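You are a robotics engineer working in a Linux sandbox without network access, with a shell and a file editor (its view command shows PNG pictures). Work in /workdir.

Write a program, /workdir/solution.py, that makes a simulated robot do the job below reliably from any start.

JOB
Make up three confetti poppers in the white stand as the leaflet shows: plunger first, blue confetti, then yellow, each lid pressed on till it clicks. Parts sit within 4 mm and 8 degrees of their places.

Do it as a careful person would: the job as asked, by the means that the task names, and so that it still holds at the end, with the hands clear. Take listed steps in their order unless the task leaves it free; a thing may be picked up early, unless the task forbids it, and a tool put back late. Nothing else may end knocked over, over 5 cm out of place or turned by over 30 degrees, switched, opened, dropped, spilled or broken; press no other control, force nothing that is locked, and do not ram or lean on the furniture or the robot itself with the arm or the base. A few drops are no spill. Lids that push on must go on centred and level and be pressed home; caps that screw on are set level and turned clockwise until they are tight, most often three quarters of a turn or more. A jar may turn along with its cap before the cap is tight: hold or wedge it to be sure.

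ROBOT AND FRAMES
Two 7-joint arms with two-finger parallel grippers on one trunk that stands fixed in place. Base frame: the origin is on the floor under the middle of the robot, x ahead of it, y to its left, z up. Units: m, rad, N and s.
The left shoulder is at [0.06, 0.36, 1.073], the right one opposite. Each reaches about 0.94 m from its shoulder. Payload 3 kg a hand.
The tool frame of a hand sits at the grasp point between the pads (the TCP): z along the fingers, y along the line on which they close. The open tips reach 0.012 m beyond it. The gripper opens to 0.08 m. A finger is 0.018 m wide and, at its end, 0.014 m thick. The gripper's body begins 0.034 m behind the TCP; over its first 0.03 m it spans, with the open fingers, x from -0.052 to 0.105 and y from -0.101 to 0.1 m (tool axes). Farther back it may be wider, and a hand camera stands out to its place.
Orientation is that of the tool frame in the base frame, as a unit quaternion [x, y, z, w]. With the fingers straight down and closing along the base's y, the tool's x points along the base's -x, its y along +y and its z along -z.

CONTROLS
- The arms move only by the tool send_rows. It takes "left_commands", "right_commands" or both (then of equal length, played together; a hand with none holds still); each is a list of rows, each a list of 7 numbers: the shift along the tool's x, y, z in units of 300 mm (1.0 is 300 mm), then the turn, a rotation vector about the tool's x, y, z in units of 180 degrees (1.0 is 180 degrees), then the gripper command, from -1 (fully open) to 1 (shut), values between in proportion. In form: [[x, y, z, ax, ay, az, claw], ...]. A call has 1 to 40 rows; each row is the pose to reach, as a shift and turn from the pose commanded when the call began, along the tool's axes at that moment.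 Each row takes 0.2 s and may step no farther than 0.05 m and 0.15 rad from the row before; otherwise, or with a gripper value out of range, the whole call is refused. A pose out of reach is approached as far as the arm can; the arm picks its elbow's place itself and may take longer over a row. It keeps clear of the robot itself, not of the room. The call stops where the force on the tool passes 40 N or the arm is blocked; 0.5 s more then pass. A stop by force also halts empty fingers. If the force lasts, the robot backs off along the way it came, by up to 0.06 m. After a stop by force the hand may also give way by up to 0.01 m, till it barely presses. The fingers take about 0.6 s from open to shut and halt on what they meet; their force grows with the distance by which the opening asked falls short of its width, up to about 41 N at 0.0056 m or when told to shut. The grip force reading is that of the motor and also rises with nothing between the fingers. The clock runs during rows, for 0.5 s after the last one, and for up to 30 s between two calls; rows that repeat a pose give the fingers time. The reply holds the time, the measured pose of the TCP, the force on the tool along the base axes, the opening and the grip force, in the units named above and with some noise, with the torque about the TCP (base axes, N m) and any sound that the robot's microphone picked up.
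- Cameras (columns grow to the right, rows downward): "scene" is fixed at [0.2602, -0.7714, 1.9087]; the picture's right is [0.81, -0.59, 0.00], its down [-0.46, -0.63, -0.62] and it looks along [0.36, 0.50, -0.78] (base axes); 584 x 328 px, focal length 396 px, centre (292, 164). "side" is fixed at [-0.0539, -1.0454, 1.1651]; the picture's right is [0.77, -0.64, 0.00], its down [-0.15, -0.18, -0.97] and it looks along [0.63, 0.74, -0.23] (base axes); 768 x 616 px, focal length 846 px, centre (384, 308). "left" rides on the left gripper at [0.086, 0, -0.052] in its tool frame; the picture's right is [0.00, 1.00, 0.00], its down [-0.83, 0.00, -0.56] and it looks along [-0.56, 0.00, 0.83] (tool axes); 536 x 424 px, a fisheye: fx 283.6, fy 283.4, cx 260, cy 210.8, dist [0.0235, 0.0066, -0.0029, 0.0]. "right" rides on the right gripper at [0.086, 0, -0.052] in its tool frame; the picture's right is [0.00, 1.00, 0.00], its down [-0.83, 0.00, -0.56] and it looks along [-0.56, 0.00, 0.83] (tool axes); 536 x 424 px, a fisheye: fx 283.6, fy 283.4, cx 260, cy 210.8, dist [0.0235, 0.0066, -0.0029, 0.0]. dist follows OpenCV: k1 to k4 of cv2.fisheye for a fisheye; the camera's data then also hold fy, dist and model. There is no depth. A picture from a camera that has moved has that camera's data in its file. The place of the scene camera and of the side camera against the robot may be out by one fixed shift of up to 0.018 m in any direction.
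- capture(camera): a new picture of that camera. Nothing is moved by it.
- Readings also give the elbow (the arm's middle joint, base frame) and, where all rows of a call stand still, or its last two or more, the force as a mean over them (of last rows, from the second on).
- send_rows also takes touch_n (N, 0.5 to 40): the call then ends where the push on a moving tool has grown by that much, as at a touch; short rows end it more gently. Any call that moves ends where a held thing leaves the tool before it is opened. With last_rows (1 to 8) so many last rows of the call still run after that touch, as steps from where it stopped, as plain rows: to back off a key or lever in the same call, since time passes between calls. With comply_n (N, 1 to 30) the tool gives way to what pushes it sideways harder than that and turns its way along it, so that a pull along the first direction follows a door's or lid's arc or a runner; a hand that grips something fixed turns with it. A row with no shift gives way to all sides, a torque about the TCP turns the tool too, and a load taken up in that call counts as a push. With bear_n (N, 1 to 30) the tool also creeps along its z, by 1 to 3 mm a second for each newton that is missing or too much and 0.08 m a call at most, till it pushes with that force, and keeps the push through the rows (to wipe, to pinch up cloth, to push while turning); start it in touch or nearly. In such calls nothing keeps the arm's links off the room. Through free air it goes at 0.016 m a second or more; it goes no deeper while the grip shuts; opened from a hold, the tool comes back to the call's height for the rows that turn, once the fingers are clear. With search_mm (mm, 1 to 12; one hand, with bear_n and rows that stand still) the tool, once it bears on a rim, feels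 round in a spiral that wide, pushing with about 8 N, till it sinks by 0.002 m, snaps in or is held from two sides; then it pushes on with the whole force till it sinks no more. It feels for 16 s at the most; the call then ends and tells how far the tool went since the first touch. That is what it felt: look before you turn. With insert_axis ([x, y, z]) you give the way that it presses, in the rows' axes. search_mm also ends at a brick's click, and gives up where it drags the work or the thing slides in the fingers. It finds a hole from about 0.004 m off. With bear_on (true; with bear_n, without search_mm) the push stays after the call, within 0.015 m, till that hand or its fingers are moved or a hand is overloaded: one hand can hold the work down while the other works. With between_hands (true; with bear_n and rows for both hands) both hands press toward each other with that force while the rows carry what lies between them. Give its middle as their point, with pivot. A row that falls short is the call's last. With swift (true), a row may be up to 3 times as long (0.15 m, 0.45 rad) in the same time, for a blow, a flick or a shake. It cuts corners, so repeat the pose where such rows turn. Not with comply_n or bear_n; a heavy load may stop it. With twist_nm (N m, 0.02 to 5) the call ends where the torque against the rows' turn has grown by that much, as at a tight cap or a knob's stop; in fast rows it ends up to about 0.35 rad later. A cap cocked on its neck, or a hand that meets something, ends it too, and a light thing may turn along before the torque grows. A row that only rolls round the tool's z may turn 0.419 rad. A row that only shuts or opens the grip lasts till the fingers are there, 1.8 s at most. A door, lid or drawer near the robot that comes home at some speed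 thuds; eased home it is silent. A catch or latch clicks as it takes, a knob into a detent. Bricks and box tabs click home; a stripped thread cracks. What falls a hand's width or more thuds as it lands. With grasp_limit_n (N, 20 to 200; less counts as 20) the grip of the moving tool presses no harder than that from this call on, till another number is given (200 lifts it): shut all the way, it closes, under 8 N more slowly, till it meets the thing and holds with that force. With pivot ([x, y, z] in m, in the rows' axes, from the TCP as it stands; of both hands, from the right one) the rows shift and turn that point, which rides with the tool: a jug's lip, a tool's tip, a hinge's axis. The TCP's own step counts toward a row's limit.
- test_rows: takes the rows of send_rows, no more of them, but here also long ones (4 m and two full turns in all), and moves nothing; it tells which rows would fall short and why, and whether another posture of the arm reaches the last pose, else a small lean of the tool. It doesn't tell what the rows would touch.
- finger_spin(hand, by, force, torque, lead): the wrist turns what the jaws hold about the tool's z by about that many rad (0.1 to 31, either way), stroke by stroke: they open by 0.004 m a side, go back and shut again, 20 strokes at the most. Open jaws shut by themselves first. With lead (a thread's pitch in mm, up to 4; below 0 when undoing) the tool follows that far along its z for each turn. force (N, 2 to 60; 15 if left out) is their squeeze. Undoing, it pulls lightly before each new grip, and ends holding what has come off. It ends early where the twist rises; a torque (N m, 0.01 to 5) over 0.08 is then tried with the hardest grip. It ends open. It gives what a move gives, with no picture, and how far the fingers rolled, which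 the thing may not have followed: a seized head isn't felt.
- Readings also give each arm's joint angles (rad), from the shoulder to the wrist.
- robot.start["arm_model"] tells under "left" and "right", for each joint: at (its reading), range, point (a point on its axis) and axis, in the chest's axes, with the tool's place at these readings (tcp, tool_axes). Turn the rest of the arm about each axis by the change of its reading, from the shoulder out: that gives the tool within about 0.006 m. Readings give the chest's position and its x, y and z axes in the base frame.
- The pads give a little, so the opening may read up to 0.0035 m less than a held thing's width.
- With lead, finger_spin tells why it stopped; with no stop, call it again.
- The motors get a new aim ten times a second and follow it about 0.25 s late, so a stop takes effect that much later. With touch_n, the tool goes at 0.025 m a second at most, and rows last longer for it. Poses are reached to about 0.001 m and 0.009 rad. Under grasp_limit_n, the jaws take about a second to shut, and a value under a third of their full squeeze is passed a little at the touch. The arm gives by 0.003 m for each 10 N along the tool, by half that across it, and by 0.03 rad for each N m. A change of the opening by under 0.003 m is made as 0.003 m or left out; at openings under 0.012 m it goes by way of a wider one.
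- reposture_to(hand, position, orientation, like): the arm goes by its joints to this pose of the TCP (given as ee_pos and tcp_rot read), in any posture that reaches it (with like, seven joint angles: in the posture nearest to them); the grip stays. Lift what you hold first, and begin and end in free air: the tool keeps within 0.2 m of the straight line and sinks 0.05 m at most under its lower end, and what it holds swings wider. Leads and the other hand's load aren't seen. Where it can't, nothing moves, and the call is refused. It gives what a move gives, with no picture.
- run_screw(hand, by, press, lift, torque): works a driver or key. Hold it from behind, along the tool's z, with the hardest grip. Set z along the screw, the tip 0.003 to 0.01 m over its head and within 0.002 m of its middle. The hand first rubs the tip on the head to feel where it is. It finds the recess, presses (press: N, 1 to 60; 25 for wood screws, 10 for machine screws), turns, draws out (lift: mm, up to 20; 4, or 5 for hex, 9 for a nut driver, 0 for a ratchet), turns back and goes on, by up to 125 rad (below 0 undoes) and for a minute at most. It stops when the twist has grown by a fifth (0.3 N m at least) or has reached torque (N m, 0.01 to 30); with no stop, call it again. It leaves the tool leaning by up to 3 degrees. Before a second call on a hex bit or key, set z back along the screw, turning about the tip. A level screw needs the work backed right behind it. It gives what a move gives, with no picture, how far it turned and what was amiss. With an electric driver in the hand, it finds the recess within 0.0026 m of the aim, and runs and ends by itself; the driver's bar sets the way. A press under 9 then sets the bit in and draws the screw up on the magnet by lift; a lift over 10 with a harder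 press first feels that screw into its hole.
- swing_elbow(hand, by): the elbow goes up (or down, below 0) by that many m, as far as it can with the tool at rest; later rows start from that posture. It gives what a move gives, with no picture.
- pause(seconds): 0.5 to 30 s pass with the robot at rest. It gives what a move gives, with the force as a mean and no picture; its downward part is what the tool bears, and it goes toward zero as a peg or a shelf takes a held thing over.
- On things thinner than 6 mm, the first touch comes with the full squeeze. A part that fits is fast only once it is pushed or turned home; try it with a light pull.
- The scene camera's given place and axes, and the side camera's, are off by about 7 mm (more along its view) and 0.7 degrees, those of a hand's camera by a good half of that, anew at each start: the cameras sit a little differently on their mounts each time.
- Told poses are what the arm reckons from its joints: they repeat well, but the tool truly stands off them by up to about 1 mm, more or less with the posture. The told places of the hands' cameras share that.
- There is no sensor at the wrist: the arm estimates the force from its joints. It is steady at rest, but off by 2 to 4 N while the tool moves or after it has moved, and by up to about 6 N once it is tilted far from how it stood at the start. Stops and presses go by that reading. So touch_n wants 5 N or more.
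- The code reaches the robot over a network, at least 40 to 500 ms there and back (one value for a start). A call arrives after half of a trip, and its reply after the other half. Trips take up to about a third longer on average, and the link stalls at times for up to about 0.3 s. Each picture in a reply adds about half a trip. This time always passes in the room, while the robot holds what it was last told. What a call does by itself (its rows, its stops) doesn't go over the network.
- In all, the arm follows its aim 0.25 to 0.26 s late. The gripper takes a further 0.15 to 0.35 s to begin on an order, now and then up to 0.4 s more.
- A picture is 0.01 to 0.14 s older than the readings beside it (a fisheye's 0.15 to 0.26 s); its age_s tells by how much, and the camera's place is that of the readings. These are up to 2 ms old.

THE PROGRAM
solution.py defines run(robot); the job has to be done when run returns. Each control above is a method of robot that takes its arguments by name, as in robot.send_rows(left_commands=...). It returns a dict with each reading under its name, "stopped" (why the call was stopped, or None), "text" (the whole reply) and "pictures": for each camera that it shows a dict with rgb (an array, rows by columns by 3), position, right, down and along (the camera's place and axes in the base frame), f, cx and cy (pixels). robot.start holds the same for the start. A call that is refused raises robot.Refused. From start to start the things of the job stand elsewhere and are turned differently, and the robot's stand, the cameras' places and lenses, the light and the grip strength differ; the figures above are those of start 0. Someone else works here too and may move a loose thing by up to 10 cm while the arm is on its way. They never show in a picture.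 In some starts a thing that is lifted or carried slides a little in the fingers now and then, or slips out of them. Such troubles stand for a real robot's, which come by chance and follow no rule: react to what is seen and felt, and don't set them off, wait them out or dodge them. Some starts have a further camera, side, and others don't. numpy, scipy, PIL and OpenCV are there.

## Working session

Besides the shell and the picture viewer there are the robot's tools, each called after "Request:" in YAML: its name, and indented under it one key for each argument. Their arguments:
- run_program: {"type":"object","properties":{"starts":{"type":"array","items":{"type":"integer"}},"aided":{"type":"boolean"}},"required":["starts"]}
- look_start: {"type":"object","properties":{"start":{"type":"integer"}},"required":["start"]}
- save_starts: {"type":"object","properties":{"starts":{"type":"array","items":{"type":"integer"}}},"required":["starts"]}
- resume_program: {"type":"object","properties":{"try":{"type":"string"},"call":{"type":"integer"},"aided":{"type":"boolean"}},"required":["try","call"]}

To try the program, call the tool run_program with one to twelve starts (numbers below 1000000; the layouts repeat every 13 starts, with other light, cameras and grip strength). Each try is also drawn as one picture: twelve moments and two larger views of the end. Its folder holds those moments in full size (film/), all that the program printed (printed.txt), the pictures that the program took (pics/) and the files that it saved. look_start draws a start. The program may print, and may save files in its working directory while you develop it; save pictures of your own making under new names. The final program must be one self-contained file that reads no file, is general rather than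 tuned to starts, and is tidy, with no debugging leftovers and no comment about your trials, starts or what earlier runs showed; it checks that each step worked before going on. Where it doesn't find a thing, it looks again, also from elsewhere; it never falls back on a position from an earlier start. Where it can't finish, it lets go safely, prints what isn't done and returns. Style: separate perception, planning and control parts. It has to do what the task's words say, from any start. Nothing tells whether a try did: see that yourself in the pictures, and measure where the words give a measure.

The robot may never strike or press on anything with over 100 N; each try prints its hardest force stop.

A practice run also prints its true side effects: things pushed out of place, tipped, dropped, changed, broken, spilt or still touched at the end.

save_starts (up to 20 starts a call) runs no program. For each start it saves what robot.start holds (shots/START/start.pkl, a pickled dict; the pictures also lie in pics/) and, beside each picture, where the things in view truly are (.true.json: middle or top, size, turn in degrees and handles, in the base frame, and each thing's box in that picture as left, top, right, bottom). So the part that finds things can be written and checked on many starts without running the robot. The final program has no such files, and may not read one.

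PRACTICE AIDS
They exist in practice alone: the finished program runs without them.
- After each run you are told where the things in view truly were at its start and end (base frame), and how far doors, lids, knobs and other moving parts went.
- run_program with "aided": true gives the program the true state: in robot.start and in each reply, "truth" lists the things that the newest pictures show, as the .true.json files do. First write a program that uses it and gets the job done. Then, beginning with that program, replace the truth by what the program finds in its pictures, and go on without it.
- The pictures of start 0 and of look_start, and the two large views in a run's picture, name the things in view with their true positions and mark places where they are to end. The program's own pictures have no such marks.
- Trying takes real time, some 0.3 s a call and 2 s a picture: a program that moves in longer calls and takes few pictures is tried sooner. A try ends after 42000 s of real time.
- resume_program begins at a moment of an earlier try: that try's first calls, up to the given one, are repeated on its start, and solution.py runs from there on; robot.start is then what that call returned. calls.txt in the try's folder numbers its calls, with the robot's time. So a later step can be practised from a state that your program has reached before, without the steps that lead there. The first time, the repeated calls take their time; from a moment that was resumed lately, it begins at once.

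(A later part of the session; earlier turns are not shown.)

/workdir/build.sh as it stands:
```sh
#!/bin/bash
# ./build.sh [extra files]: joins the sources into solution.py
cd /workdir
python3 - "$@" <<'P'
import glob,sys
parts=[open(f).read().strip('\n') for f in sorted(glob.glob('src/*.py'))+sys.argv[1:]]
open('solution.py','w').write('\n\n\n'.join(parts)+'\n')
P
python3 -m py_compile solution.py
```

```bash
cd /workdir && cat src/36_closeup.py src/40_scene.py src/50_motion.py
```

```text
# ---------------------------------------------------------------- perception: close looks

def refit(body, views, blockers, shift=0.002, twist=0.04):
    """A round body moved a little to agree with new views, and its support there."""
    fitted = Body(body.shape, body.pose)
    align({fitted: free_prior(body, shift, twist)}, views, blockers, (6, 4, 3, 2, 1.5))
    return fitted, edge_support(fitted, views, blockers)


def rested(body, board):
    """The body set exactly at rest on the board or the bench, if it nearly is so; otherwise None."""
    axis = body.pose.axis
    tilt = min(RESTING_TILTS[body.shape], key=lambda tilt: abs(tilt - angle_between(axis, UP)))
    level = np.sin(tilt) * unit(axis * [1, 1, 0]) + np.cos(tilt) * UP
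    pose = Pose(body.pose.p, least_turn(axis, level) @ body.pose.R)
    gap = min(board.pose.p[2] - np.array([0.0, BOARD_THICKNESS]) - Body(body.shape, pose).lowest(), key=abs)
    if abs(gap) < 0.004 and angle_between(axis, level) < (0.12 if body.shape in TINTS else 0.06):
        return Body(body.shape, pose.shifted(gap * UP))
    return None


def sight_part(part, views, board, blockers):
    """A loose part where close views show it; what rests on level ground keeps that height and tilt."""
    free, support = refit(part, views, blockers)
    level = rested(part, board)
    if level is None:
        return free
    align({level: Prior(level.pose, [0.003, 0.003, 5e-5], [1e-3, 1e-3, 0.04])}, views, blockers, (6, 4, 3, 2, 1.5))
    return level if edge_support(level, views, blockers) > support - 0.08 else free


def refit_level(body, views, blockers, shift=0.002):
    fitted = Body(body.shape, body.pose)
    align({fitted: level_prior(body, shift, 0.001)}, views, blockers, (5, 4, 3, 2, 1.5))
    return fitted, edge_support(fitted, views, blockers)


def match_load(load, views, slides, angles):
    """A held part aligned to views in the tool frame, from the best of these slides and turns between the pads."""
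    shifts = (slides[:, None] + shift_grid(0.002, 0.001, [(0.0, 1.0, 0.0)])).reshape(-1, 3)
    ranked = []
    for angle in np.radians(angles):
        pose = Pose(PAD_CENTRE * UP, turn(angle, 1)) @ Pose(-PAD_CENTRE * UP) @ load.pose
        merit = edge_support(Body(load.shape, pose), views, (), shifts)
        merit -= 0.2 * abs(angle) + 3.0 * np.linalg.norm(shifts, axis=1)
        ranked.append((merit.max(), Body(load.shape, pose.shifted(shifts[merit.argmax()]))))
    fitted = max(ranked, key=lambda item: item[0])[1]
    align({fitted: Prior(fitted.pose, 0.001, [0.005, 0.008, 0.005])}, views, (), (4, 3, 2, 1.5, 1.5))
    return fitted, edge_support(fitted, views)


class Hold:
    """Where a part lies between the fingers (a body in the tool frame), and which way was down when it was taken."""

    def __init__(self, load, tool):
        self.load, self.down = load, -UP @ tool.R

    def fit(self, views):
        """The part as the views show it, its support, and whether it has slid.

        One camera tells depth poorly: a slide needs good evidence, and more still unless gravity explains it.
        """
        downs = unit(np.linspace(self.down, -UP @ views[-1].tool.R, 5) * [1, 0, 1])
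        views = [view.in_tool_frame() for view in views]
        sinking = (downs[:, None] * np.arange(0.002, 0.018, 0.001)[:, None]).reshape(-1, 3)
        fits = [match_load(self.load, views, np.zeros((1, 3)), [0]), match_load(self.load, views, sinking, [0]),
                match_load(self.load, views, shift_grid(0.014, 0.002, np.eye(3)[[0, 2]]), range(-30, 31, 3))]
        best = np.argmax([support - doubt for (_, support), doubt in zip(fits, (0.0, 0.09, 0.2))])
        log('    fit', *[f'{s:.2f}' + fmt((b.pose.p - self.load.pose.p)[[0, 2]] * 1e3) for b, s in fits], np.degrees(to_rotvec(least_turn(self.load.pose.axis, fits[2][0].pose.axis)))[1])
        return (*fits[best], best > 0)


def has_colour(body, views):
    """Whether the top of a coloured part shows its colour; a white one has none to show."""
    top = body.at(body.shape.top) + shift_grid(0.008, 0.004)
    return body.shape not in TINTS or np.mean([sample(likeness(view, body.shape), view.project(top)) for view in views]) > 0.5


def is_seated(body, views, blockers):
    """Whether the views show the part at its seat, rather than higher up or not at all."""
    heights, shifts = np.arange(-0.002, 0.04, 0.002), shift_grid(0.002, 0.001)
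    if body.shape is PLUNGER:  # its disc is faint in the tube, but its stem hangs in plain sight under the stand
        log('    seated', edge_support(Body(STEM, body.pose), views, blockers, shifts).max())
        return edge_support(Body(STEM, body.pose), views, blockers, shifts).max() > 0.1
    support = [edge_support(Body(body.shape, body.pose.shifted(height * UP)), views, blockers, shifts).max()
               for height in heights]
    log('    seated', max(support), heights[np.argmax(support)], has_colour(body, views))
    return heights[np.argmax(support)] < 0.009 and max(support) > 0.25 and has_colour(body, views)


def find_perched(shape, rim, views, blockers):
    """The part, if the views show one, that has stayed on or in the mouth of a tube instead of going down."""
    top = rim + 0.014 * UP
    guesses = [Body(shape, Pose(top - shape.top * axis, frame_along(axis))) for axis in directions((0, 8, 16, 24), 12)]
    support, body = best_fit(guesses, views, blockers, shift_grid(0.012, 0.002, np.eye(3)), keep=4)
    log('    perched', support, (body.at(shape.top) - rim) * 1e3, np.degrees(np.arccos(body.pose.axis[2])))
    return [body] if support > 0.4 and has_colour(body, views) else []
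# ---------------------------------------------------------------- what is known of the bench

ASSEMBLY = (TUBE, PLUNGER, BLUE, YELLOW, LID)
CEILING = 0.095
TUBE_RIM = TUBE.top
PLUNGER_NECK = PLUNGER.top - DISC_THICKNESS

# Heights of a part's middle over that of its tube: where it ends, and where the hand lets go of it.
SEATS = {TUBE: 0.0, PLUNGER: TUBE_FLOOR - PLUNGER_NECK, BLUE: TUBE_FLOOR + DISC_THICKNESS + BLUE.top,
         YELLOW: TUBE_FLOOR + DISC_THICKNESS + 3 * BLUE.top, LID: TUBE_RIM - 0.003}
RELEASES = {TUBE: 0.0, PLUNGER: TUBE_RIM - PLUNGER_NECK + 0.001, BLUE: TUBE_RIM + 0.005, YELLOW: TUBE_RIM + 0.005,
            LID: SEATS[LID]}
# Where in the tube's frame a part first has to find its way in.
MOUTHS = {TUBE: TUBE_FOOT, PLUNGER: TUBE_FLOOR, BLUE: TUBE_RIM, YELLOW: TUBE_RIM, LID: TUBE_RIM}


class Scene:
    """The board, the stand, the loose parts, and the parts fitted so far at each of the stand's holes."""

    def __init__(self, board, stand):
        self.board, self.stand = board, stand
        self.loose = []
        self.poppers = [[] for _ in HOLE_ROW]
        self.setbacks = []  # tool poses at which a step has failed

    def seat(self, hole, height=0.0):
        """The pose at that height over the middle of a tube that sits in the hole."""
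        return self.stand.pose @ Pose([0.0, HOLE_ROW[hole], STAND_HEIGHT - TUBE_FOOT + height])

    def fitted(self):
        return [Body(shape, self.seat(hole, SEATS[shape])) for hole, shapes in enumerate(self.poppers) for shape in shapes]

    def due(self, hole):
        """The shape that comes next at the hole, or None if its popper has all its parts."""
        return (ASSEMBLY + (None,))[len(self.poppers[hole])]

    def missing(self, shape):
        """How many parts of the shape are neither fitted nor known to lie somewhere."""
        return len(HOLE_ROW) - sum(body.shape is shape for body in self.fitted() + self.loose)

    def is_on_stand(self, part):
        return self.stand.pose.local(part.pose.p)[2] > STAND_HEIGHT

    def bodies(self, without=None):
        return [body for body in [self.board, self.stand] + self.fitted() + self.loose if body is not without]

    def blockers(self, without=None):
        return [solid for body in self.bodies(without) for solid in body.opaque()]

    def furniture(self):
        return [solid.moved(self.board.pose) for solid in KEEP_OUT]

    def surroundings(self, place, without=None):
        """For a part at that place: what carries it, which the hand may come close to, and what it keeps off."""
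        ground, obstacles = [BENCH.moved(self.board.pose)], self.furniture()
        for body in self.bodies(without):
            solids = body.solids()
            if body is self.board:
                ground.append(solids.pop(0))
            holds = body.shape is TUBE and body not in self.loose and solids[1].distance(place.pose.p) < 0.015
            (ground if holds else obstacles).extend(solids)
        return ground, obstacles

    def skyline(self):
        """The layer in which loose parts may stand, and all that stands out of it."""
        layer = box((-0.22, 0.22), (-0.47, 0.72), (-0.07, CEILING)).moved(self.board.pose)
        tall = [body for body in self.fitted() if body.shape in (TUBE, LID)]
        tall += [body for body in self.loose if layer.distance(body.at(body.shape.top)) > 0.0]
        return [layer] + [solid for body in tall for solid in body.solids()]

    def traffic(self):
        """What a travelling hand keeps clear of."""
        return self.skyline() + [BENCH.moved(self.board.pose)] + self.furniture()
# ---------------------------------------------------------------- planning: clearance, postures and routes

FULL_OPENING = 0.08
CAMERA_IN_TOOL, CAMERA_SIGHT = np.array([0.086, 0.0, -0.052]), np.array([-0.56, 0.0, 0.83])
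FAR = 0.05


def hand_axes(azimuth, pitch):
    """Tool axes with the fingers down and the camera toward the azimuth, then raised by the pitch."""
    c, s = np.cos(pitch), np.sin(pitch)
    return turn(azimuth, 2) @ np.array([[c, 0.0, s], [0.0, -1.0, 0.0], [s, 0.0, -c]])


def skin(solids, spacing):
    """Points on the surfaces of the solids."""
    points = []
    for solid in solids:
        ticks = [np.linspace(-h, h, int(np.ceil(2 * h / spacing)) + 1) for h in solid.half]
        grid = np.stack(np.meshgrid(*ticks), -1).reshape(-1, 3)
        grid = grid[(np.abs(grid) >= solid.half - 1e-9).any(1)]
        if solid.round:
            grid[:, :2] = unit(grid[:, :2]) * np.abs(grid[:, :2]).max(1, keepdims=True)
        points.append(solid.pose.apply(grid))
    return np.concatenate(points)


HAND_SKIN = skin([Solid(solid.pose, solid.half + 0.002) for solid in HAND_BODY + HAND_FITTINGS], 0.017)


def hand_skin(opening, load=None):
    """Points on the hand in the tool frame, and on its load (a body posed in that frame)."""
    pieces = [HAND_SKIN, skin(finger_solids(opening), 0.007)]
    return np.concatenate(pieces + ([skin(load.solids(), 0.008)] if load else []))


def clearance(solids, points, radii=0.0):
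    """For each set of points (... x N x 3), as spheres, the gap to the nearest solid, FAR at most."""
    gaps = np.full(points.shape[:-1], FAR)
    radii = np.broadcast_to(radii, gaps.shape)
    x, y, z = np.moveaxis(points, -1, 0).copy()
    for solid in solids:
        centre, extent = solid.pose.p, np.abs(solid.pose.R) @ solid.half + FAR + radii.max()
        near = (np.abs(x - centre[0]) < extent[0]) & (np.abs(y - centre[1]) < extent[1]) & (z < centre[2] + extent[2])
        if near.any():
            gaps[near] = np.minimum(gaps[near], solid.distance(points[near]) - radii[near])
    return gaps.min(-1)


def hand_clearance(solids, poses, points):
    """The clearance of points of the tool frame at each tool pose."""
    gaps = [clearance(solids, np.array([pose.apply(points) for pose in poses[k:k + 100]]))
            for k in range(0, len(poses), 100)]
    return np.concatenate(gaps) if gaps else np.zeros(0)


def rise_clear(solids, points, least=0.03):
    """How far the points have to go up to be clear of the solids."""
    heights = np.arange(least, 0.25, 0.005)
    return heights[np.argmax(clearance(solids, points + heights[:, None, None] * UP) > 0.008)]


def link_clearance(model, solids, q):
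    """The clearance of the wrist, forearm and elbow in each posture."""
    position, rotation, elbow, wrist = model.forward(q)
    spheres = [(position - back * rotation[..., 2], 0.047) for back in (0.13, 0.16, 0.19, 0.23)]
    spheres += [(wrist + share * (elbow - wrist), 0.085) for share in (0.0, 0.25, 0.5, 0.75, 1.0)]
    return clearance(solids, np.stack([centre for centre, _ in spheres], -2), [r for _, r in spheres])


def best_posture(model, pose, solids, near, travel_cost=0.04):
    """The easiest posture for a pose and its cost: elbow high, joints off their limits, close to `near`."""
    q = model.postures(pose)
    margin = np.minimum(q - JOINT_RANGE[:, 0], JOINT_RANGE[:, 1] - q)
    q, margin = q[margin.min(1) > 0.13], margin[margin.min(1) > 0.13]
    if not len(q):
        return None, np.inf
    margin[:, 3] *= 0.6
    gap = link_clearance(model, solids, q)
    cost = (3.0 * (1.40 - model.forward(q)[2][:, 2]) + 12.0 * (np.maximum(0.35 - margin, 0.0) ** 2).sum(1)
            + 0.08 * (q[:, 0] ** 2 + q[:, 2] ** 2) + travel_cost * np.abs(q - near).sum(1) + 10.0 * (FAR - gap))
    cost[gap < 0.008] = np.inf
    return (q[cost.argmin()], cost.min()) if np.isfinite(cost.min()) else (None, np.inf)


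def nearest_posture(model, pose, near):
    """The posture that the arm slides into from `near`, or None if there is none close by."""
    q = model.postures(pose, step=0.01)
    q = q[np.minimum(q - JOINT_RANGE[:, 0], JOINT_RANGE[:, 1] - q).min(1) > 0.08]
    change = np.linalg.norm(q - near, axis=1)
    return q[change.argmin()] if len(q) and change.min() < 0.8 else None


def posture_clearance(model, solids, points, q):
    return np.minimum(hand_clearance(solids, [model.tool(a) for a in q], points), link_clearance(model, solids, q))


def is_clear(model, solids, points, start, end):
    """Whether the straight way between two postures is clear, with more slack in its middle than at its ends."""
    angle = np.abs(end - start).max()
    share = np.linspace(0, 1, int(angle / 0.06) + 6)
    gaps = posture_clearance(model, solids, points, start + share[:, None] * (end - start))
    slack = 0.05 * min(angle, 1.0) * share
    return (gaps >= np.minimum(0.022, np.minimum(gaps[0] + slack, gaps[-1] + slack[::-1]) - 0.002)).all()


def detours(model, solids, points, q):
    """Postures in the clear that have the tool above or beside its place in this one."""
    tool = model.tool(q)
    inward = unit((model.shoulder - tool.p) * [1, 1, 0])
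    moves = [lift * (UP + 0.3 * inward) for lift in (0.03, 0.06, 0.1, 0.15, 0.2)]
    moves += [0.04 * (UP + heading(k * np.pi / 2)) for k in range(4)]
    postures = [nearest_posture(model, tool.shifted(move), q) for move in moves]
    return [a for a in postures if a is not None and posture_clearance(model, solids, points, a[None])[0] > 0.012]


def plan_route(model, solids, points, start, end):
    """The postures to pass on the shortest clear way from start to end; None if there is no such way."""
    if is_clear(model, solids, points, start, end):
        return [end]
    nodes = np.array([start, end] + [a for q in (start, (start + end) / 2, end) for a in detours(model, solids, points, q)])
    lengths = np.linalg.norm(nodes[:, None] - nodes, axis=2) + 0.2
    queue, reached = [(0.0, 0.0, [0])], set()
    while queue:
        _, spent, way = heapq.heappop(queue)
        here = way[-1]
        if here in reached or (here and not is_clear(model, solids, points, nodes[way[-2]], nodes[here])):
            continue
        if here == 1:
            return list(nodes[way[1:]])
        reached.add(here)
        for k in set(range(len(nodes))) - reached:
            heapq.heappush(queue, (spent + lengths[here, k] + lengths[k, 1], spent + lengths[here, k], way + [k]))
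    return None


def viewpoint(eye, azimuth, pitch):
    """The tool pose that puts the camera at eye; the angles are in degrees."""
    axes = hand_axes(np.radians(azimuth), np.radians(pitch))
    return Pose(eye - axes @ CAMERA_IN_TOOL, axes)


def view_of(point, distance, azimuth, pitch):
    """The tool pose from which the camera looks at a point; the angles are in degrees."""
    sight = hand_axes(np.radians(azimuth), np.radians(pitch)) @ CAMERA_SIGHT
    return viewpoint(point - distance * sight, azimuth, pitch)


def least_turn(start, end):
    """The smallest rotation that takes one direction into another."""
    return from_rotvec(unit(np.cross(start, end)) * angle_between(start, end))


def aimed(tool, load, goal):
    """The tool pose, turned as little as may be, that puts the load's middle and axis on those of the goal."""
    axes = least_turn(tool.R @ load.pose.axis, goal.axis) @ tool.R
    return Pose(goal.p - axes @ load.pose.p, axes)
```

```bash
cd /workdir && cat src/52_grasp.py src/60_control.py ex/dev.py ex/x1.py brief.sh
```

```text
# ---------------------------------------------------------------- planning: grips and transfers

SPINS = np.radians(np.arange(0, 360, 10))
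RELEASE_GAP = 0.005
EASY, AWKWARD = 3.0, 6.0
HANDY_STANCES = {PLUNGER: [(PLUNGER_LEAN, 180), (PLUNGER_LEAN, 140), (PLUNGER_LEAN, 100)],
                 TUBE: [(0.0, 0), (np.pi / 2, 180), (np.pi / 2, 140)]}
LAYING_TILTS = {PLUNGER: [PLUNGER_LEAN, np.radians(98)]}
PECK_STEPS = {TUBE: 0.0015, PLUNGER: 0.001, BLUE: 0.002, YELLOW: 0.002, LID: 0.0015}
PECKS = sorted(itertools.product(range(-3, 4), range(-1, 2)), key=lambda step: np.hypot(step[0] / 1.7, step[1]))[:13]


class Grip:
    """A way to hold a round part: the tool's pose in the part's frame, up to a spin about the part's axis."""

    def __init__(self, hold, width, cost):
        self.hold, self.width, self.cost = hold, width, cost

    def reversed(self):
        """The same grip from the other end of the part."""
        return Grip(Pose(R=turn(np.pi, 0)) @ self.hold, self.width, self.cost + 1.0)

    def tools(self, pose):
        return [pose @ Pose(R=turn(spin, 2)) @ self.hold for spin in SPINS]


def side_grip(pitch, lowest, radius, cost):
    """Pads on opposite sides of a round wall, reaching down the part's axis to the height `lowest`."""
    angle = np.radians(pitch)
    height = lowest + PAD_HALF * (abs(np.cos(angle)) + abs(np.sin(angle)))
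    return Grip(Pose(height * UP, hand_axes(0.0, angle)) @ Pose(-PAD_CENTRE * UP), 2 * radius, cost)


def face_grips(ends, radius, cost):
    """Pads on two end faces, with their middles at that radius from the axis."""
    return [Grip(Pose([radius + PAD_CENTRE, 0.0, np.mean(ends)], [[0, 0, -1], [-side, 0, 0], [0, side, 0]]),
                 ends[1] - ends[0], cost) for side in (-1, 1)]


def fitting_grips(shape, perched=False):
    """The grips by which a part can be put into its place, each with a cost for being awkward."""
    if shape is TUBE:
        return [side_grip(pitch, lowest, TUBE.radius, ((pitch + 20) / 70) ** 2 + extra)
                for pitch in range(-75, 91, 15) for lowest, extra in ((0.016, 0.0), (0.002, 0.3))
                if abs(pitch) >= 45 or not extra]
    if shape is PLUNGER:
        lowest = PLUNGER_NECK + (0.002 if perched else 0.0)
        return [side_grip(pitch, lowest, PLUNGER.radius, ((pitch + 40) / 30) ** 2) for pitch in range(-70, 1, 10)]
    lowest, spread = (-0.003, 40) if shape is not LID else (-0.0035, 30)
    return [side_grip(pitch, lowest, shape.radius, ((pitch - 20) / spread) ** 2) for pitch in range(-20, 71, 10)]


def moving_grips(shape):
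    """The grips by which a part can be moved to a better place on the board."""
    if shape is PLUNGER:
        pitches = [sign * pitch for sign in (-1, 1) for pitch in (45, 60, 77, 95)]
        from_tip = [sign * pitch for sign in (-1, 1) for pitch in (115, 125, 135)]
        return (face_grips((PLUNGER_NECK, PLUNGER.top), 0.015, 0.0)
                + [side_grip(pitch, 0.024, PLUNGER.radius, 0.2) for pitch in pitches]
                + [side_grip(pitch, 0.003, 0.003, 0.5) for pitch in pitches]
                + [side_grip(pitch, -0.014, 0.003, 1.0) for pitch in from_tip])
    if shape is TUBE:
        return (fitting_grips(shape) + face_grips((TUBE_FOOT, TUBE_RIM), 0.021, 1.0)
                + [side_grip(pitch, -0.005, TUBE.radius, 0.0).reversed() for pitch in (-60, -45, 45, 60)])
    lowest = -0.008 if shape is not LID else -0.0035
    grips = [side_grip(pitch, lowest, shape.radius, ((pitch - 10) / 50) ** 2) for pitch in (-25, *range(-20, 71, 10))]
    return grips + [grip.reversed() for grip in grips]


class Stance:
    """Where the hand takes or leaves a part, and the posture from which it comes straight down to there."""

    def __init__(self, part, tool, opening, rise, posture, cost):
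        self.part, self.tool, self.opening, self.rise, self.posture, self.cost = part, tool, opening, rise, posture, cost


def best_stance(arm, scene, grip, part, gap, surroundings, limit):
    """The best spin of a grip round a part, with the fingers open by the gap; None if none costs less than limit."""
    ground, obstacles = surroundings
    opening = min(grip.width + 2 * gap, FULL_OPENING)
    points = hand_skin(opening)
    tools = [tool for tool in grip.tools(part.pose)
             if tool.axis[2] < 0.05 and np.linalg.norm(tool.p - 0.207 * tool.axis - arm.model.shoulder) < 0.81]
    tools = list(itertools.compress(tools, hand_clearance(ground, tools, points) > 0.0005))
    gaps = hand_clearance(obstacles, tools, points)
    best = None
    for k in np.argsort(-gaps):
        tool, crowding = tools[k], (0.008 / max(gaps[k], 1e-4)) ** 2
        if gaps[k] < 0.0025 or crowding > limit:
            break
        posture, effort = best_posture(arm.model, tool, ground + obstacles, arm.joints, travel_cost=0.01)
        effort += 1.5 * sum(np.linalg.norm(tool.p - other.p) < 0.02 and np.linalg.norm(tool.R - other.R) < 0.45
                            for other in scene.setbacks)
        if crowding + effort >= limit:
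            continue
        rise = rise_clear(scene.skyline(), np.concatenate([tool.apply(points[::3]), skin(part.solids(), 0.01)]), 0.04)
        above = nearest_posture(arm.model, tool.shifted(rise * UP), posture)
        way = [tool.shifted(height * UP) for height in np.arange(rise, 0.0, -0.015)]
        if above is not None and hand_clearance(obstacles, way, points).min() > min(gaps[k] - 0.001, 0.006):
            best = Stance(part, tool, opening, rise, above, crowding + effort)
            limit = best.cost
    return best


class Transfer:
    """How one arm takes a part and where it leaves it."""

    def __init__(self, arm, grip, pick, place, cost):
        self.arm, self.grip, self.pick, self.place, self.cost = arm, grip, pick, place, cost


def plan_transfer(arms, scene, part, grips, goals, limit=16.0):
    """The cheapest transfer of a part to one of the goals (pose, cost), or None."""
    at_part = scene.surroundings(part, without=part)
    goals = [(Body(part.shape, pose), extra) for pose, extra in goals]
    at_goals = [scene.surroundings(goal, without=part) for goal, _ in goals]
    best = None
    for grip, arm in itertools.product(sorted(grips, key=lambda grip: grip.cost), arms):
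        pick = None
        for gap, extra in ((0.008, 0.0), (0.004, 0.8)):
            stance = best_stance(arm, scene, grip, part, gap, at_part, (pick.cost if pick else limit - grip.cost) - extra)
            if stance:
                pick, stance.cost = stance, stance.cost + extra
        for (goal, extra), around in zip(goals, at_goals) if pick else ():
            spent = grip.cost + pick.cost + extra
            place = best_stance(arm, scene, grip, goal, RELEASE_GAP, around, limit - spent)
            if place:
                best = Transfer(arm, grip, pick, place, spent + place.cost)
                limit = best.cost
    return best


def plan_fitting(arms, scene, part, hole, limit=16.0):
    goal = scene.seat(hole, RELEASES[part.shape])
    return plan_transfer(arms, scene, part, fitting_grips(part.shape, scene.is_on_stand(part)), [(goal, 0.0)], limit)


def open_places(scene, part, stances):
    """Poses with room round them, on the board in front of the stand, for a part at these tilts and azimuths."""
    poses, front = [], max(part.shape.radius, part.shape.top) - 0.143
    for (tilt, azimuth), x, y in itertools.product(stances, (front, front + 0.03), np.arange(-0.15, 0.13, 0.03)):
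        pose = Pose([x, y, 0.0], turn(np.radians(azimuth), 2) @ turn(tilt, 1))
        poses.append(scene.board.pose @ pose.shifted(-Body(part.shape, pose).lowest() * UP))
    room = hand_clearance(scene.surroundings(part, without=part)[1], poses, skin(part.shape.solids, 0.01))
    return [pose for pose, gap in zip(poses, room) if gap > max(0.015, room.max() - 0.02)]


def fitting_cost(arms, scene, part, pose, hole):
    """What it would cost to fit the part if it lay at that pose; AWKWARD at most."""
    here, part.pose = part.pose, pose
    fitting = plan_fitting(arms, scene, part, hole, AWKWARD)
    part.pose = here
    return fitting.cost if fitting else AWKWARD


def plan_shift(arms, scene, part, hole):
    """A transfer to a place on the board from which the part can be fitted easily, or None."""
    places = open_places(scene, part, HANDY_STANCES.get(part.shape, [(0.0, 0)]))
    goals = [(pose, fitting_cost(arms, scene, part, pose, hole)) for pose in places[::max(1, len(places) // 8)]]
    goals = sorted((goal for goal in goals if goal[1] < AWKWARD), key=lambda goal: goal[1])
    return plan_transfer(arms, scene, part, moving_grips(part.shape), goals[:4])


def plan_laying(arms, scene, part, hole):
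    """A transfer that only lays the part on its side in the open, for one that stands on its head or lies badly."""
    goals = []
    for stance in itertools.product(LAYING_TILTS.get(part.shape, [np.pi / 2]), range(0, 360, 45)):
        places = open_places(scene, part, [stance])
        for pose in places[::max(1, len(places) // 2)]:
            cost = fitting_cost(arms, scene, part, pose, hole)
            goals += [(pose, cost), (pose.shifted(0.008 * UP), cost + 1.5)]
    return plan_transfer(arms, scene, part, moving_grips(part.shape), sorted(goals, key=lambda goal: goal[1]))


def beside(shape, goal, eye, peck):
    """The goal moved by so many steps along and across the line of sight; a plunger swings about its disc."""
    along = unit((goal.p - eye) * [1, 1, 0])
    aside = PECK_STEPS[shape] * (peck[0] * along + peck[1] * np.cross(UP, along))
    if shape is not PLUNGER:
        return goal.shifted(aside)
    axes = least_turn(goal.axis, (PLUNGER_NECK + PLUNGER.top) * goal.axis - aside) @ goal.R
    return Pose(goal.apply(PLUNGER_NECK * UP) - PLUNGER_NECK * axes[:, 2], axes)


def plan_step(arms, scene, parts, hole):
    """The next transfer toward fitting one of these parts at the hole: (part, transfer, whether it fits it)."""
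    def cheapest(plan):
        plans = [(part, plan(arms, scene, part, hole)) for part in parts]
        return min((item for item in plans if item[1]), key=lambda item: item[1].cost, default=(None, None))

    part, fitting = cheapest(plan_fitting)
    if fitting is None or fitting.cost > EASY:
        other, shift = cheapest(plan_shift)
        if shift and (fitting is None or shift.cost < fitting.cost):
            return other, shift, False
    return (part, fitting, True) if fitting else (*cheapest(plan_laying), False)
# ---------------------------------------------------------------- control

GRIP_FORCE, TOUCH_FORCE = 20, 7


class StepFailed(Exception):
    """A step did not work; the text says why."""


class Arm:
    """One arm: its latest readings, what it holds, and its elementary moves."""

    def __init__(self, robot, name):
        self.robot, self.name = robot, name
        self.model = ArmModel(name, robot.start)
        self.mount = Mount()
        self.claw = -1.0
        self.load, self.load_width = None, 0.0
        self.clicks = 0
        self.read(robot.start)

    def read(self, reply):
        self.pose = Pose(reply[self.name + "_ee_pos"], Rotation.from_quat(reply[self.name + "_tcp_rot"]).as_matrix())
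        self.joints = np.array(reply[self.name + "_joint angles"])
        self.force = np.array(reply[self.name + "_contact_force"])
        self.opening = reply[self.name + "_opening"]
        self.clicks += any(sound in str(reply.get("heard")) for sound in ("snap", "click"))
        if self.load and self.opening < self.load_width - 0.003:
            self.load = None
            raise StepFailed("it left the fingers")
        return reply

    def rest(self, seconds=0.5):
        return self.read(self.robot.pause(seconds=seconds))

    def look(self):
        """A picture taken at rest."""
        self.rest()
        return View(self.robot.capture(camera=self.name)["pictures"][self.name], self.mount, self.pose, self.opening)

    def send(self, steps, **options):
        """Plays rows, each a shift (m) and a rotation vector (rad) in the tool's axes."""
        rows = [[*(step[:3] / 0.3).tolist(), *(step[3:] / np.pi).tolist(), self.claw] for step in steps]
        try:
            return self.read(self.robot.send_rows(**{self.name + "_commands": rows}, **options))
        except self.robot.Refused as refusal:
            raise StepFailed(f"a move of the {self.name} arm was refused ({refusal})") from refusal

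    def slide(self, target, speed=0.1, **options):
        """Goes straight toward a pose close by; returns how far from it the tool ends."""
        change = self.pose.inverse() @ target
        step = np.append(change.p, to_rotvec(change.R))
        count = max(np.linalg.norm(step[:3]) / (0.2 * speed), np.linalg.norm(step[3:]) / 0.06)
        count = int(np.clip(np.ceil(count), 1, 40))
        self.send([step * (k + 1) / count for k in range(count)], **options)
        return np.linalg.norm(self.pose.p - target.p)

    def feel(self, target, speed=0.025):
        """Like slide, but a touch ends it."""
        return self.slide(target, speed, touch_n=TOUCH_FORCE)

    def approach(self, target, speed=0.025):
        """Feels its way to a pose where nothing should be in the way."""
        if self.feel(target, speed) > 0.003 and self.feel(target, speed / 2) > 0.003:
            raise StepFailed(f"something is in the way of the {self.name} hand")

    def press(self, force, floor):
        """Pushes down in small steps till a click is heard, the force is reached or the tool is at the floor."""
        self.rest()
        clicks, unloaded, height, sent = self.clicks, self.force[2], self.pose.p[2], 0.0
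        down = np.append(-UP @ self.pose.R, np.zeros(3))
        while self.clicks == clicks and self.force[2] - unloaded < force and self.pose.p[2] > floor and sent < 0.05:
            if self.send([down * 0.0025 * share for share in (0.5, 1.0, 1.0)])["stopped"]:
                return self.clicks > clicks
            sent += 0.0025
            log('    press', (self.pose.p[2] - floor) * 1e3, self.force[2] - unloaded, self.opening)
        self.send([-down * (sent - height + self.pose.p[2]) * share for share in (0.25, 0.5, 0.75, 1.0)])
        return self.clicks > clicks

    def set_opening(self, width, **options):
        self.claw = float(np.clip(1 - 2 * width / FULL_OPENING, -1, 1))
        self.send([np.zeros(6)], **options)

    def grasp(self, load, width):
        """Closes on a part (posed in the tool frame) of that width."""
        self.set_opening(0.0, grasp_limit_n=GRIP_FORCE)
        self.rest()
        log('  gripped', self.opening, width)
        if not max(width - 0.0045, 0.0015) < self.opening < width + 0.003:
            raise StepFailed("the fingers didn't close on it")
        self.load, self.load_width = load, self.opening

    def release(self):
        self.load = None
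        self.set_opening(self.opening + 2 * RELEASE_GAP + 0.002)
        self.rest()

    def let_go(self):
        """Opens the fingers if they are shut; a load is first lowered till it bears."""
        if self.load:
            self.feel(self.pose.shifted(-0.25 * UP))
        if self.claw == 1.0:
            self.release()

    def withdraw(self, solids):
        """Goes straight up till the hand and its load are clear of the solids."""
        points = self.pose.apply(hand_skin(self.opening, self.load))
        if clearance(solids, points) < 0.008:
            start = self.pose
            self.slide(start.shifted(0.015 * UP), 0.04)
            self.slide(start.shifted(rise_clear(solids, points) * UP))

    def reposture(self, posture):
        """One move straight in joint space; False if the robot refuses it."""
        tool = self.model.tool(posture)
        try:
            reply = self.read(self.robot.reposture_to(hand=self.name, position=tool.p.tolist(), like=posture.tolist(),
                                                      orientation=Rotation.from_matrix(tool.R).as_quat().tolist()))
        except self.robot.Refused:
            log('   REFUSED')
            return False
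        if reply["stopped"]:
            raise StepFailed(f"the {self.name} arm was stopped on its way ({reply['stopped']})")
        return True

    def swing(self, posture):
        """Goes straight in joint space, in stretches that keep to the planned way; a load is carried in short ones."""
        start = self.joints
        way = self.model.forward(np.linspace(start, posture, 12))[0]
        length, angle = np.linalg.norm(np.diff(way, axis=0), axis=1).sum(), np.abs(posture - start).max()
        count = int(max(angle / 0.7, length / 0.07) if self.load else angle / 1.3) + 1
        done, stops = 0.0, [k / count for k in range(count, 0, -1)]
        while stops:
            if self.reposture(start + stops[-1] * (posture - start)):
                done = stops.pop()
            elif (stops[-1] - done) * angle > 0.1:
                stops.append((done + stops[-1]) / 2)
            else:
                raise StepFailed(f"the {self.name} arm can't take a posture")

    def travel(self, posture, solids):
        """Goes to a posture by a route that clears the solids."""
        route = plan_route(self.model, solids, hand_skin(self.opening, self.load), self.joints, posture)
        if route is None:
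            raise StepFailed(f"the {self.name} arm has no clear way")
        for q in route:
            self.swing(q)

    def go(self, pose, solids):
        """Travels to a pose; False if it is out of reach or there is no clear way to it."""
        points = hand_skin(self.opening, self.load)
        posture, _ = best_posture(self.model, pose, solids, self.joints, travel_cost=0.15)
        if posture is None or hand_clearance(solids, [pose], points)[0] < 0.004:
            return False
        route = plan_route(self.model, solids, points, self.joints, posture)
        for q in route or ():
            self.swing(q)
        return route is not None
import pickle,time,traceback
REC=dict(views=[],log=[]);JOB=[]
def fmt(x):
    if isinstance(x,np.ndarray): return '['+' '.join(f'{v:.1f}' for v in x.ravel())+']'
    if isinstance(x,(float,np.floating)): return f'{x:.4f}' if abs(x)<0.09 else f'{x:.2f}'
    return str(x)
def log(*a): REC['log'].append(f"{len(REC['views'])-1:3d}/{NCALL[0]} "+' '.join(fmt(x) for x in a))
def desc(t):
    if t is None: return 'None'
    def az(T): return f'{np.degrees(np.arctan2(T.R[1,0],T.R[0,0])):.0f}/{np.degrees(np.arccos(-T.axis[2])):.0f}'
    return f'{t.arm.name[0]} w{t.grip.width*1e3:.0f} p{np.degrees(np.arctan2(t.grip.hold.R[2,0],-t.grip.hold.R[2,2])):.0f} {az(t.pick.tool)}>{az(t.place.tool)} c{t.pick.cost:.1f}+{t.place.cost:.1f}'
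def pr(p): return (p.p.copy(),p.R.copy())
_look=Arm.look
def look(self):
    v=_look(self);sc=JOB[0].scene
    REC['views'].append(dict(jpg=cv2.imencode('.png',v.rgb.astype(np.uint8))[1],position=v.told.p,right=v.told.R[:,0],down=v.told.R[:,1],along=v.told.R[:,2],f=v.focal[0],fy=v.focal[1],cx=v.centre[0],cy=v.centre[1],dist=v.lens[:4][::-1],tool=pr(v.tool),opening=v.opening,
      arm=self.name,load=self.load and (self.load.shape.name,pr(self.load.pose)),board=pr(sc.board.pose),stand=pr(sc.stand.pose),loose=[(b.shape.name,pr(b.pose)) for b in sc.loose],poppers=[[x.name for x in p] for p in sc.poppers],joints=self.joints,force=self.force,clock=self.clock,truth=TRUTH[0]))
    return v
Arm.look=look
NCALL=[0];TRUTH=[None]
class Counted:
    def __init__(s,r): s.r=r;s.start=r.start;s.Refused=r.Refused
    def __getattr__(s,n):
        f=getattr(s.r,n)
        def g(**k):
            NCALL[0]+=1;r=f(**k)
            if n=='capture': TRUTH[0]=r.get('truth')
            return r
        return g
_read=Arm.read
def read(self,reply):
    self.clock=reply.get('clock')
    if reply.get('stopped'): log('   STOP',reply['stopped'].replace('the force on the tool changed by as much as was asked','touch').split('; the commanded')[0].split('hand): ')[-1])
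    if reply.get('heard'): log('   HEARD',reply['heard'])
    return _read(self,reply)
Arm.read=read
def dump():
    if JOB: REC['mounts']={a.name:(pr(a.mount.pose),a.mount.white) for a in JOB[0].arms}
    pickle.dump(REC,open('rec.pkl','wb'));open('log.txt','w').write('\n'.join(REC['log'])+'\n')
def run(robot):
    try:
        job=Job(Counted(robot));JOB.append(job)
        try: job.work()
        finally: job.finish()
    except Exception: log(traceback.format_exc()[-900:])
    dump()
#!/bin/bash
# ./brief.sh RUNPREFIX : unusual events of each try
for d in /workdir/runs/$1*/; do echo "## $(basename $d): $(grep -c '==' $d/log.txt) transfers, $(grep -c 'peck' $d/log.txt) pecks, $(grep -c REFUSED $d/log.txt) refused, $(grep -c 'HEARD snap' $d/log.txt) snaps"; grep -E "==|TROUBLE|FAILED|HEARD [^s]|SLID|END|Error|Traceback| found|peck \([^0]|peck \(0, [^0]" $d/log.txt | grep -v "^ 2[01]/.* found" | sed 's/ confetti//; s/ True$//; s/load SLID/SLID/' | awk '{$1=$1};1' | awk '/==/{h=$1" "$3" "$4" "$5" "$7;next} /peck/{n++;next} /TROUBLE/{next} {if(h!=""){printf "%s:\n",h;h=""}; if(n){printf "   (%d more pecks)\n",n;n=0}; print "   "substr($0,1,110)}'; done
```

```bash
cd /workdir && export OMP_NUM_THREADS=1 && ./build.sh ex/dev.py ex/x1.py && cat t_plan.py && cat off.py && (timeout 500 python3 t_plan.py 0 6 2>&1 | tail -12)
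```

```text
from off import *
for s in map(int,sys.argv[1:]):
    sc,arms=world(s)
    for shape in ASSEMBLY:
        t0=time.time();o='';odd=False
        for hole in (0,1,2):
            o+=' |'
            for k in range(3):
                parts=[p for p in sc.loose if p.shape is shape]
                p,t,fit=plan_step(arms,sc,parts,hole)
                o+=' '+('' if fit else f'SHIFT w{t.grip.width*1e3:.0f} ')+desc(t);odd|=(not fit) or t is None or t.cost>3
                if fit: break
                p.pose=t.place.part.pose
            sc.loose.remove(p or parts[0]);sc.poppers[hole].append(shape)
        if odd: print(s,shape.name[:4],o,f'{time.time()-t0:.0f}s',flush=True)
from solution import *
import solution
if not hasattr(solution,"log"): solution.log=lambda *a:None
import pickle,time,sys,json,glob
np.set_printoptions(precision=4,suppress=True,linewidth=200)
def mkview(p,m): return View(p,m,Pose(*p['tool']),p['opening'])
def survey(s):
    d=pickle.load(open(f'data/survey{s}.pkl','rb'));out={}
    for n in d:
        m=Mount();out[n]=[mkview(p,m) for p in d[n]]
    return out
def truth(s):
    th={}
    for f in glob.glob(f'shots/{s}/pics/*.true.json'):
        for t in json.load(open(f))['things']: th[(t['name'],tuple(t['centre']))]=t
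    return list(th.values())
def overlay(v,bodies,blockers=(),k=1,crop=None):
    im=cv2.resize(v.rgb[:,:,::-1].astype(np.uint8),None,fx=k,fy=k,interpolation=cv2.INTER_CUBIC)
    for b in bodies:
        for u in v.project(visible_outline(b,v,blockers)[0]):
            u=(u+0.5)*k-0.5;cv2.circle(im,(int(u[0]*16),int(u[1]*16)),12,(0,0,255),-1,cv2.LINE_AA,4)
    if crop is not None:
        c=v.project(crop[0])*k;im=cv2.getRectSubPix(im,(crop[1],crop[1]),(float(round(c[0])),float(round(c[1]))))
    return im
def sheet(ims,cols,f='v/a.png'):
    ims=list(ims)
    while len(ims)%cols: ims.append(np.zeros_like(ims[0]))
    cv2.imwrite(f,np.vstack([np.hstack(ims[k:k+cols]) for k in range(0,len(ims),cols)]))
def scene(s):
    V=survey(s);c=pickle.load(open('data/cal.pkl','rb'))[s]
    for n in V: V[n][0].mount.pose=Pose(*c[n])
    for n in V: V[n][0].mount.white=white_of(Body(STAND,Pose(*c['stand'])),V[n])
    return V,Body(BOARD,Pose(*c['board'])),Body(STAND,Pose(*c['stand']))
def centres(s,key): return [np.array(t['centre']) for t in truth(s) if key in t['name']]
SH={'plunger':PLUNGER,'tube':TUBE,'blue':BLUE,'yellow':YELLOW,'lid':LID}
class FakeArm:
    def __init__(self,name,start):
        self.name=name;self.model=ArmModel(name,start);self.joints=np.array(start[name+'_joint angles'])
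def world(s):
    c=pickle.load(open('data/cal.pkl','rb'))[s];sc=Scene(Body(BOARD,Pose(*c['board'])),Body(STAND,Pose(*c['stand'])))
    sc.loose=[Body(SH[k],Pose(p,R)) for k,p,R in pickle.load(open(f'data/parts{s}.pkl','rb'))]
    for b in sc.loose:
        if b.shape in TINTS: b.pose.p[2]+=0.0015
    st=pickle.load(open(f'shots/{s}/start.pkl','rb'))
    return sc,[FakeArm(n,st) for n in SIDES]
def desc(t):
    if t is None: return 'None'
    def az(T): return f'{np.degrees(np.arctan2(T.R[1,0],T.R[0,0])):.0f}/{np.degrees(np.arccos(-T.axis[2])):.0f}'
    return f'{t.arm.name[0]} p{np.degrees(np.arctan2(t.grip.hold.R[2,0],-t.grip.hold.R[2,2])):.0f} {az(t.pick.tool)}>{az(t.place.tool)} c{t.pick.cost:.1f}+{t.place.cost:.1f}'
BYNAME={s.name:s for s in ASSEMBLY}
def rec(run):
    R=pickle.load(open(glob.glob(f'runs/{run}*/rec.pkl')[0],'rb'));ms={}
    for n,(p,w) in R['mounts'].items():
        ms[n]=Mount();ms[n].pose=Pose(*p);ms[n].white=w
    class Views:
        mounts=ms;log=R['log'];raw=R['views']
        def __len__(s): return len(R['views'])
        def __getitem__(s,k):
            p=dict(R['views'][k]);p['rgb']=cv2.imdecode(p['jpg'],1);v=mkview(p,ms[p['arm']]);v.arm=p['arm']
            v.scene=Scene(Body(BOARD,Pose(*p['board'])),Body(STAND,Pose(*p['stand'])))
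            v.scene.loose=[Body(BYNAME[n],Pose(*q)) for n,q in p['loose']];v.scene.poppers=[[BYNAME[n] for n in x] for x in p['poppers']]
            v.load=p['load'] and Body(BYNAME[p['load'][0]],Pose(*p['load'][1]));v.force=p['force']
            return v
    return Views()
def label(im,t):
    im=np.ascontiguousarray(im);cv2.putText(im,str(t),(4,16),0,0.55,(0,255,255),1,cv2.LINE_AA);return im
def pic(v): return v.rgb[:,:,::-1].astype(np.uint8)
def zoom(v,body,centre,size=(150,250),k=3,gain=1.0,dots=True):
    c=v.project(centre);im=cv2.getRectSubPix(v.rgb[:,:,::-1].copy(),size,(float(round(c[0])),float(round(c[1]))))
    im=np.clip((im-im.mean())*gain+128,0,255) if gain!=1 else im
    im=cv2.resize(im,None,fx=k,fy=k,interpolation=cv2.INTER_CUBIC).clip(0,255).astype(np.uint8)
    o=np.round(c)-(np.array(size)-1)/2
    for b in (body if dots else []):
        for u in v.project(visible_outline(b,v,[])[0]):
            u=(u-o+0.5)*k-0.5;cv2.circle(im,(int(u[0]*16),int(u[1]*16)),14,(0,0,255),-1,cv2.LINE_AA,4)
    return im
def held(v,load=None): 
    l=load or v.load;return Body(l.shape,v.tool@l.pose)
def state(run,k):
    "scene and arms as they were at view k"
    R=rec(run);st=pickle.load(open('shots/0/start.pkl','rb'));arms=[FakeArm(n,st) for n in SIDES];sc=R[k].scene
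    for a in arms:
        a.joints=best_posture(a.model,Pose([0.42,0.45*a.model.side,1.08],hand_axes(np.pi,0.0)),[],a.joints)[0]
        if a.name==R.raw[k]['arm']: a.joints=R.raw[k]['joints']
    return R,sc,arms
0 plun  | l p-50 -164/29>180/50 c0.9+1.0 | SHIFT w8 l p180 -143/26>95/24 c1.1+0.6 l p-40 -0/37>140/40 c0.5+0.7 | SHIFT w8 l p180 176/29>-83/33 c1.3+0.5 l p-40 -0/37>120/40 c0.5+0.6 10s
6 plun  | l p-50 161/29>-170/50 c1.4+0.8 | SHIFT w8 l p180 -68/43>95/24 c0.4+0.5 l p-40 -10/38>140/40 c0.4+0.6 | SHIFT w8 l p180 -169/33>95/24 c1.6+0.5 l p-40 -10/38>120/40 c0.4+0.5 9s
6 yell  | r p20 0/18>30/20 c0.7+0.7 | r p30 20/30>40/30 c0.8+0.8 | SHIFT w38 r p-25 170/22>-130/25 c1.9+0.6 l p20 10/20>-10/20 c0.5+0.6 12s
```

```bash
cd /workdir && cp solution.py v/sol_013.py && grep -c . solution.py
```

```text
1487
```

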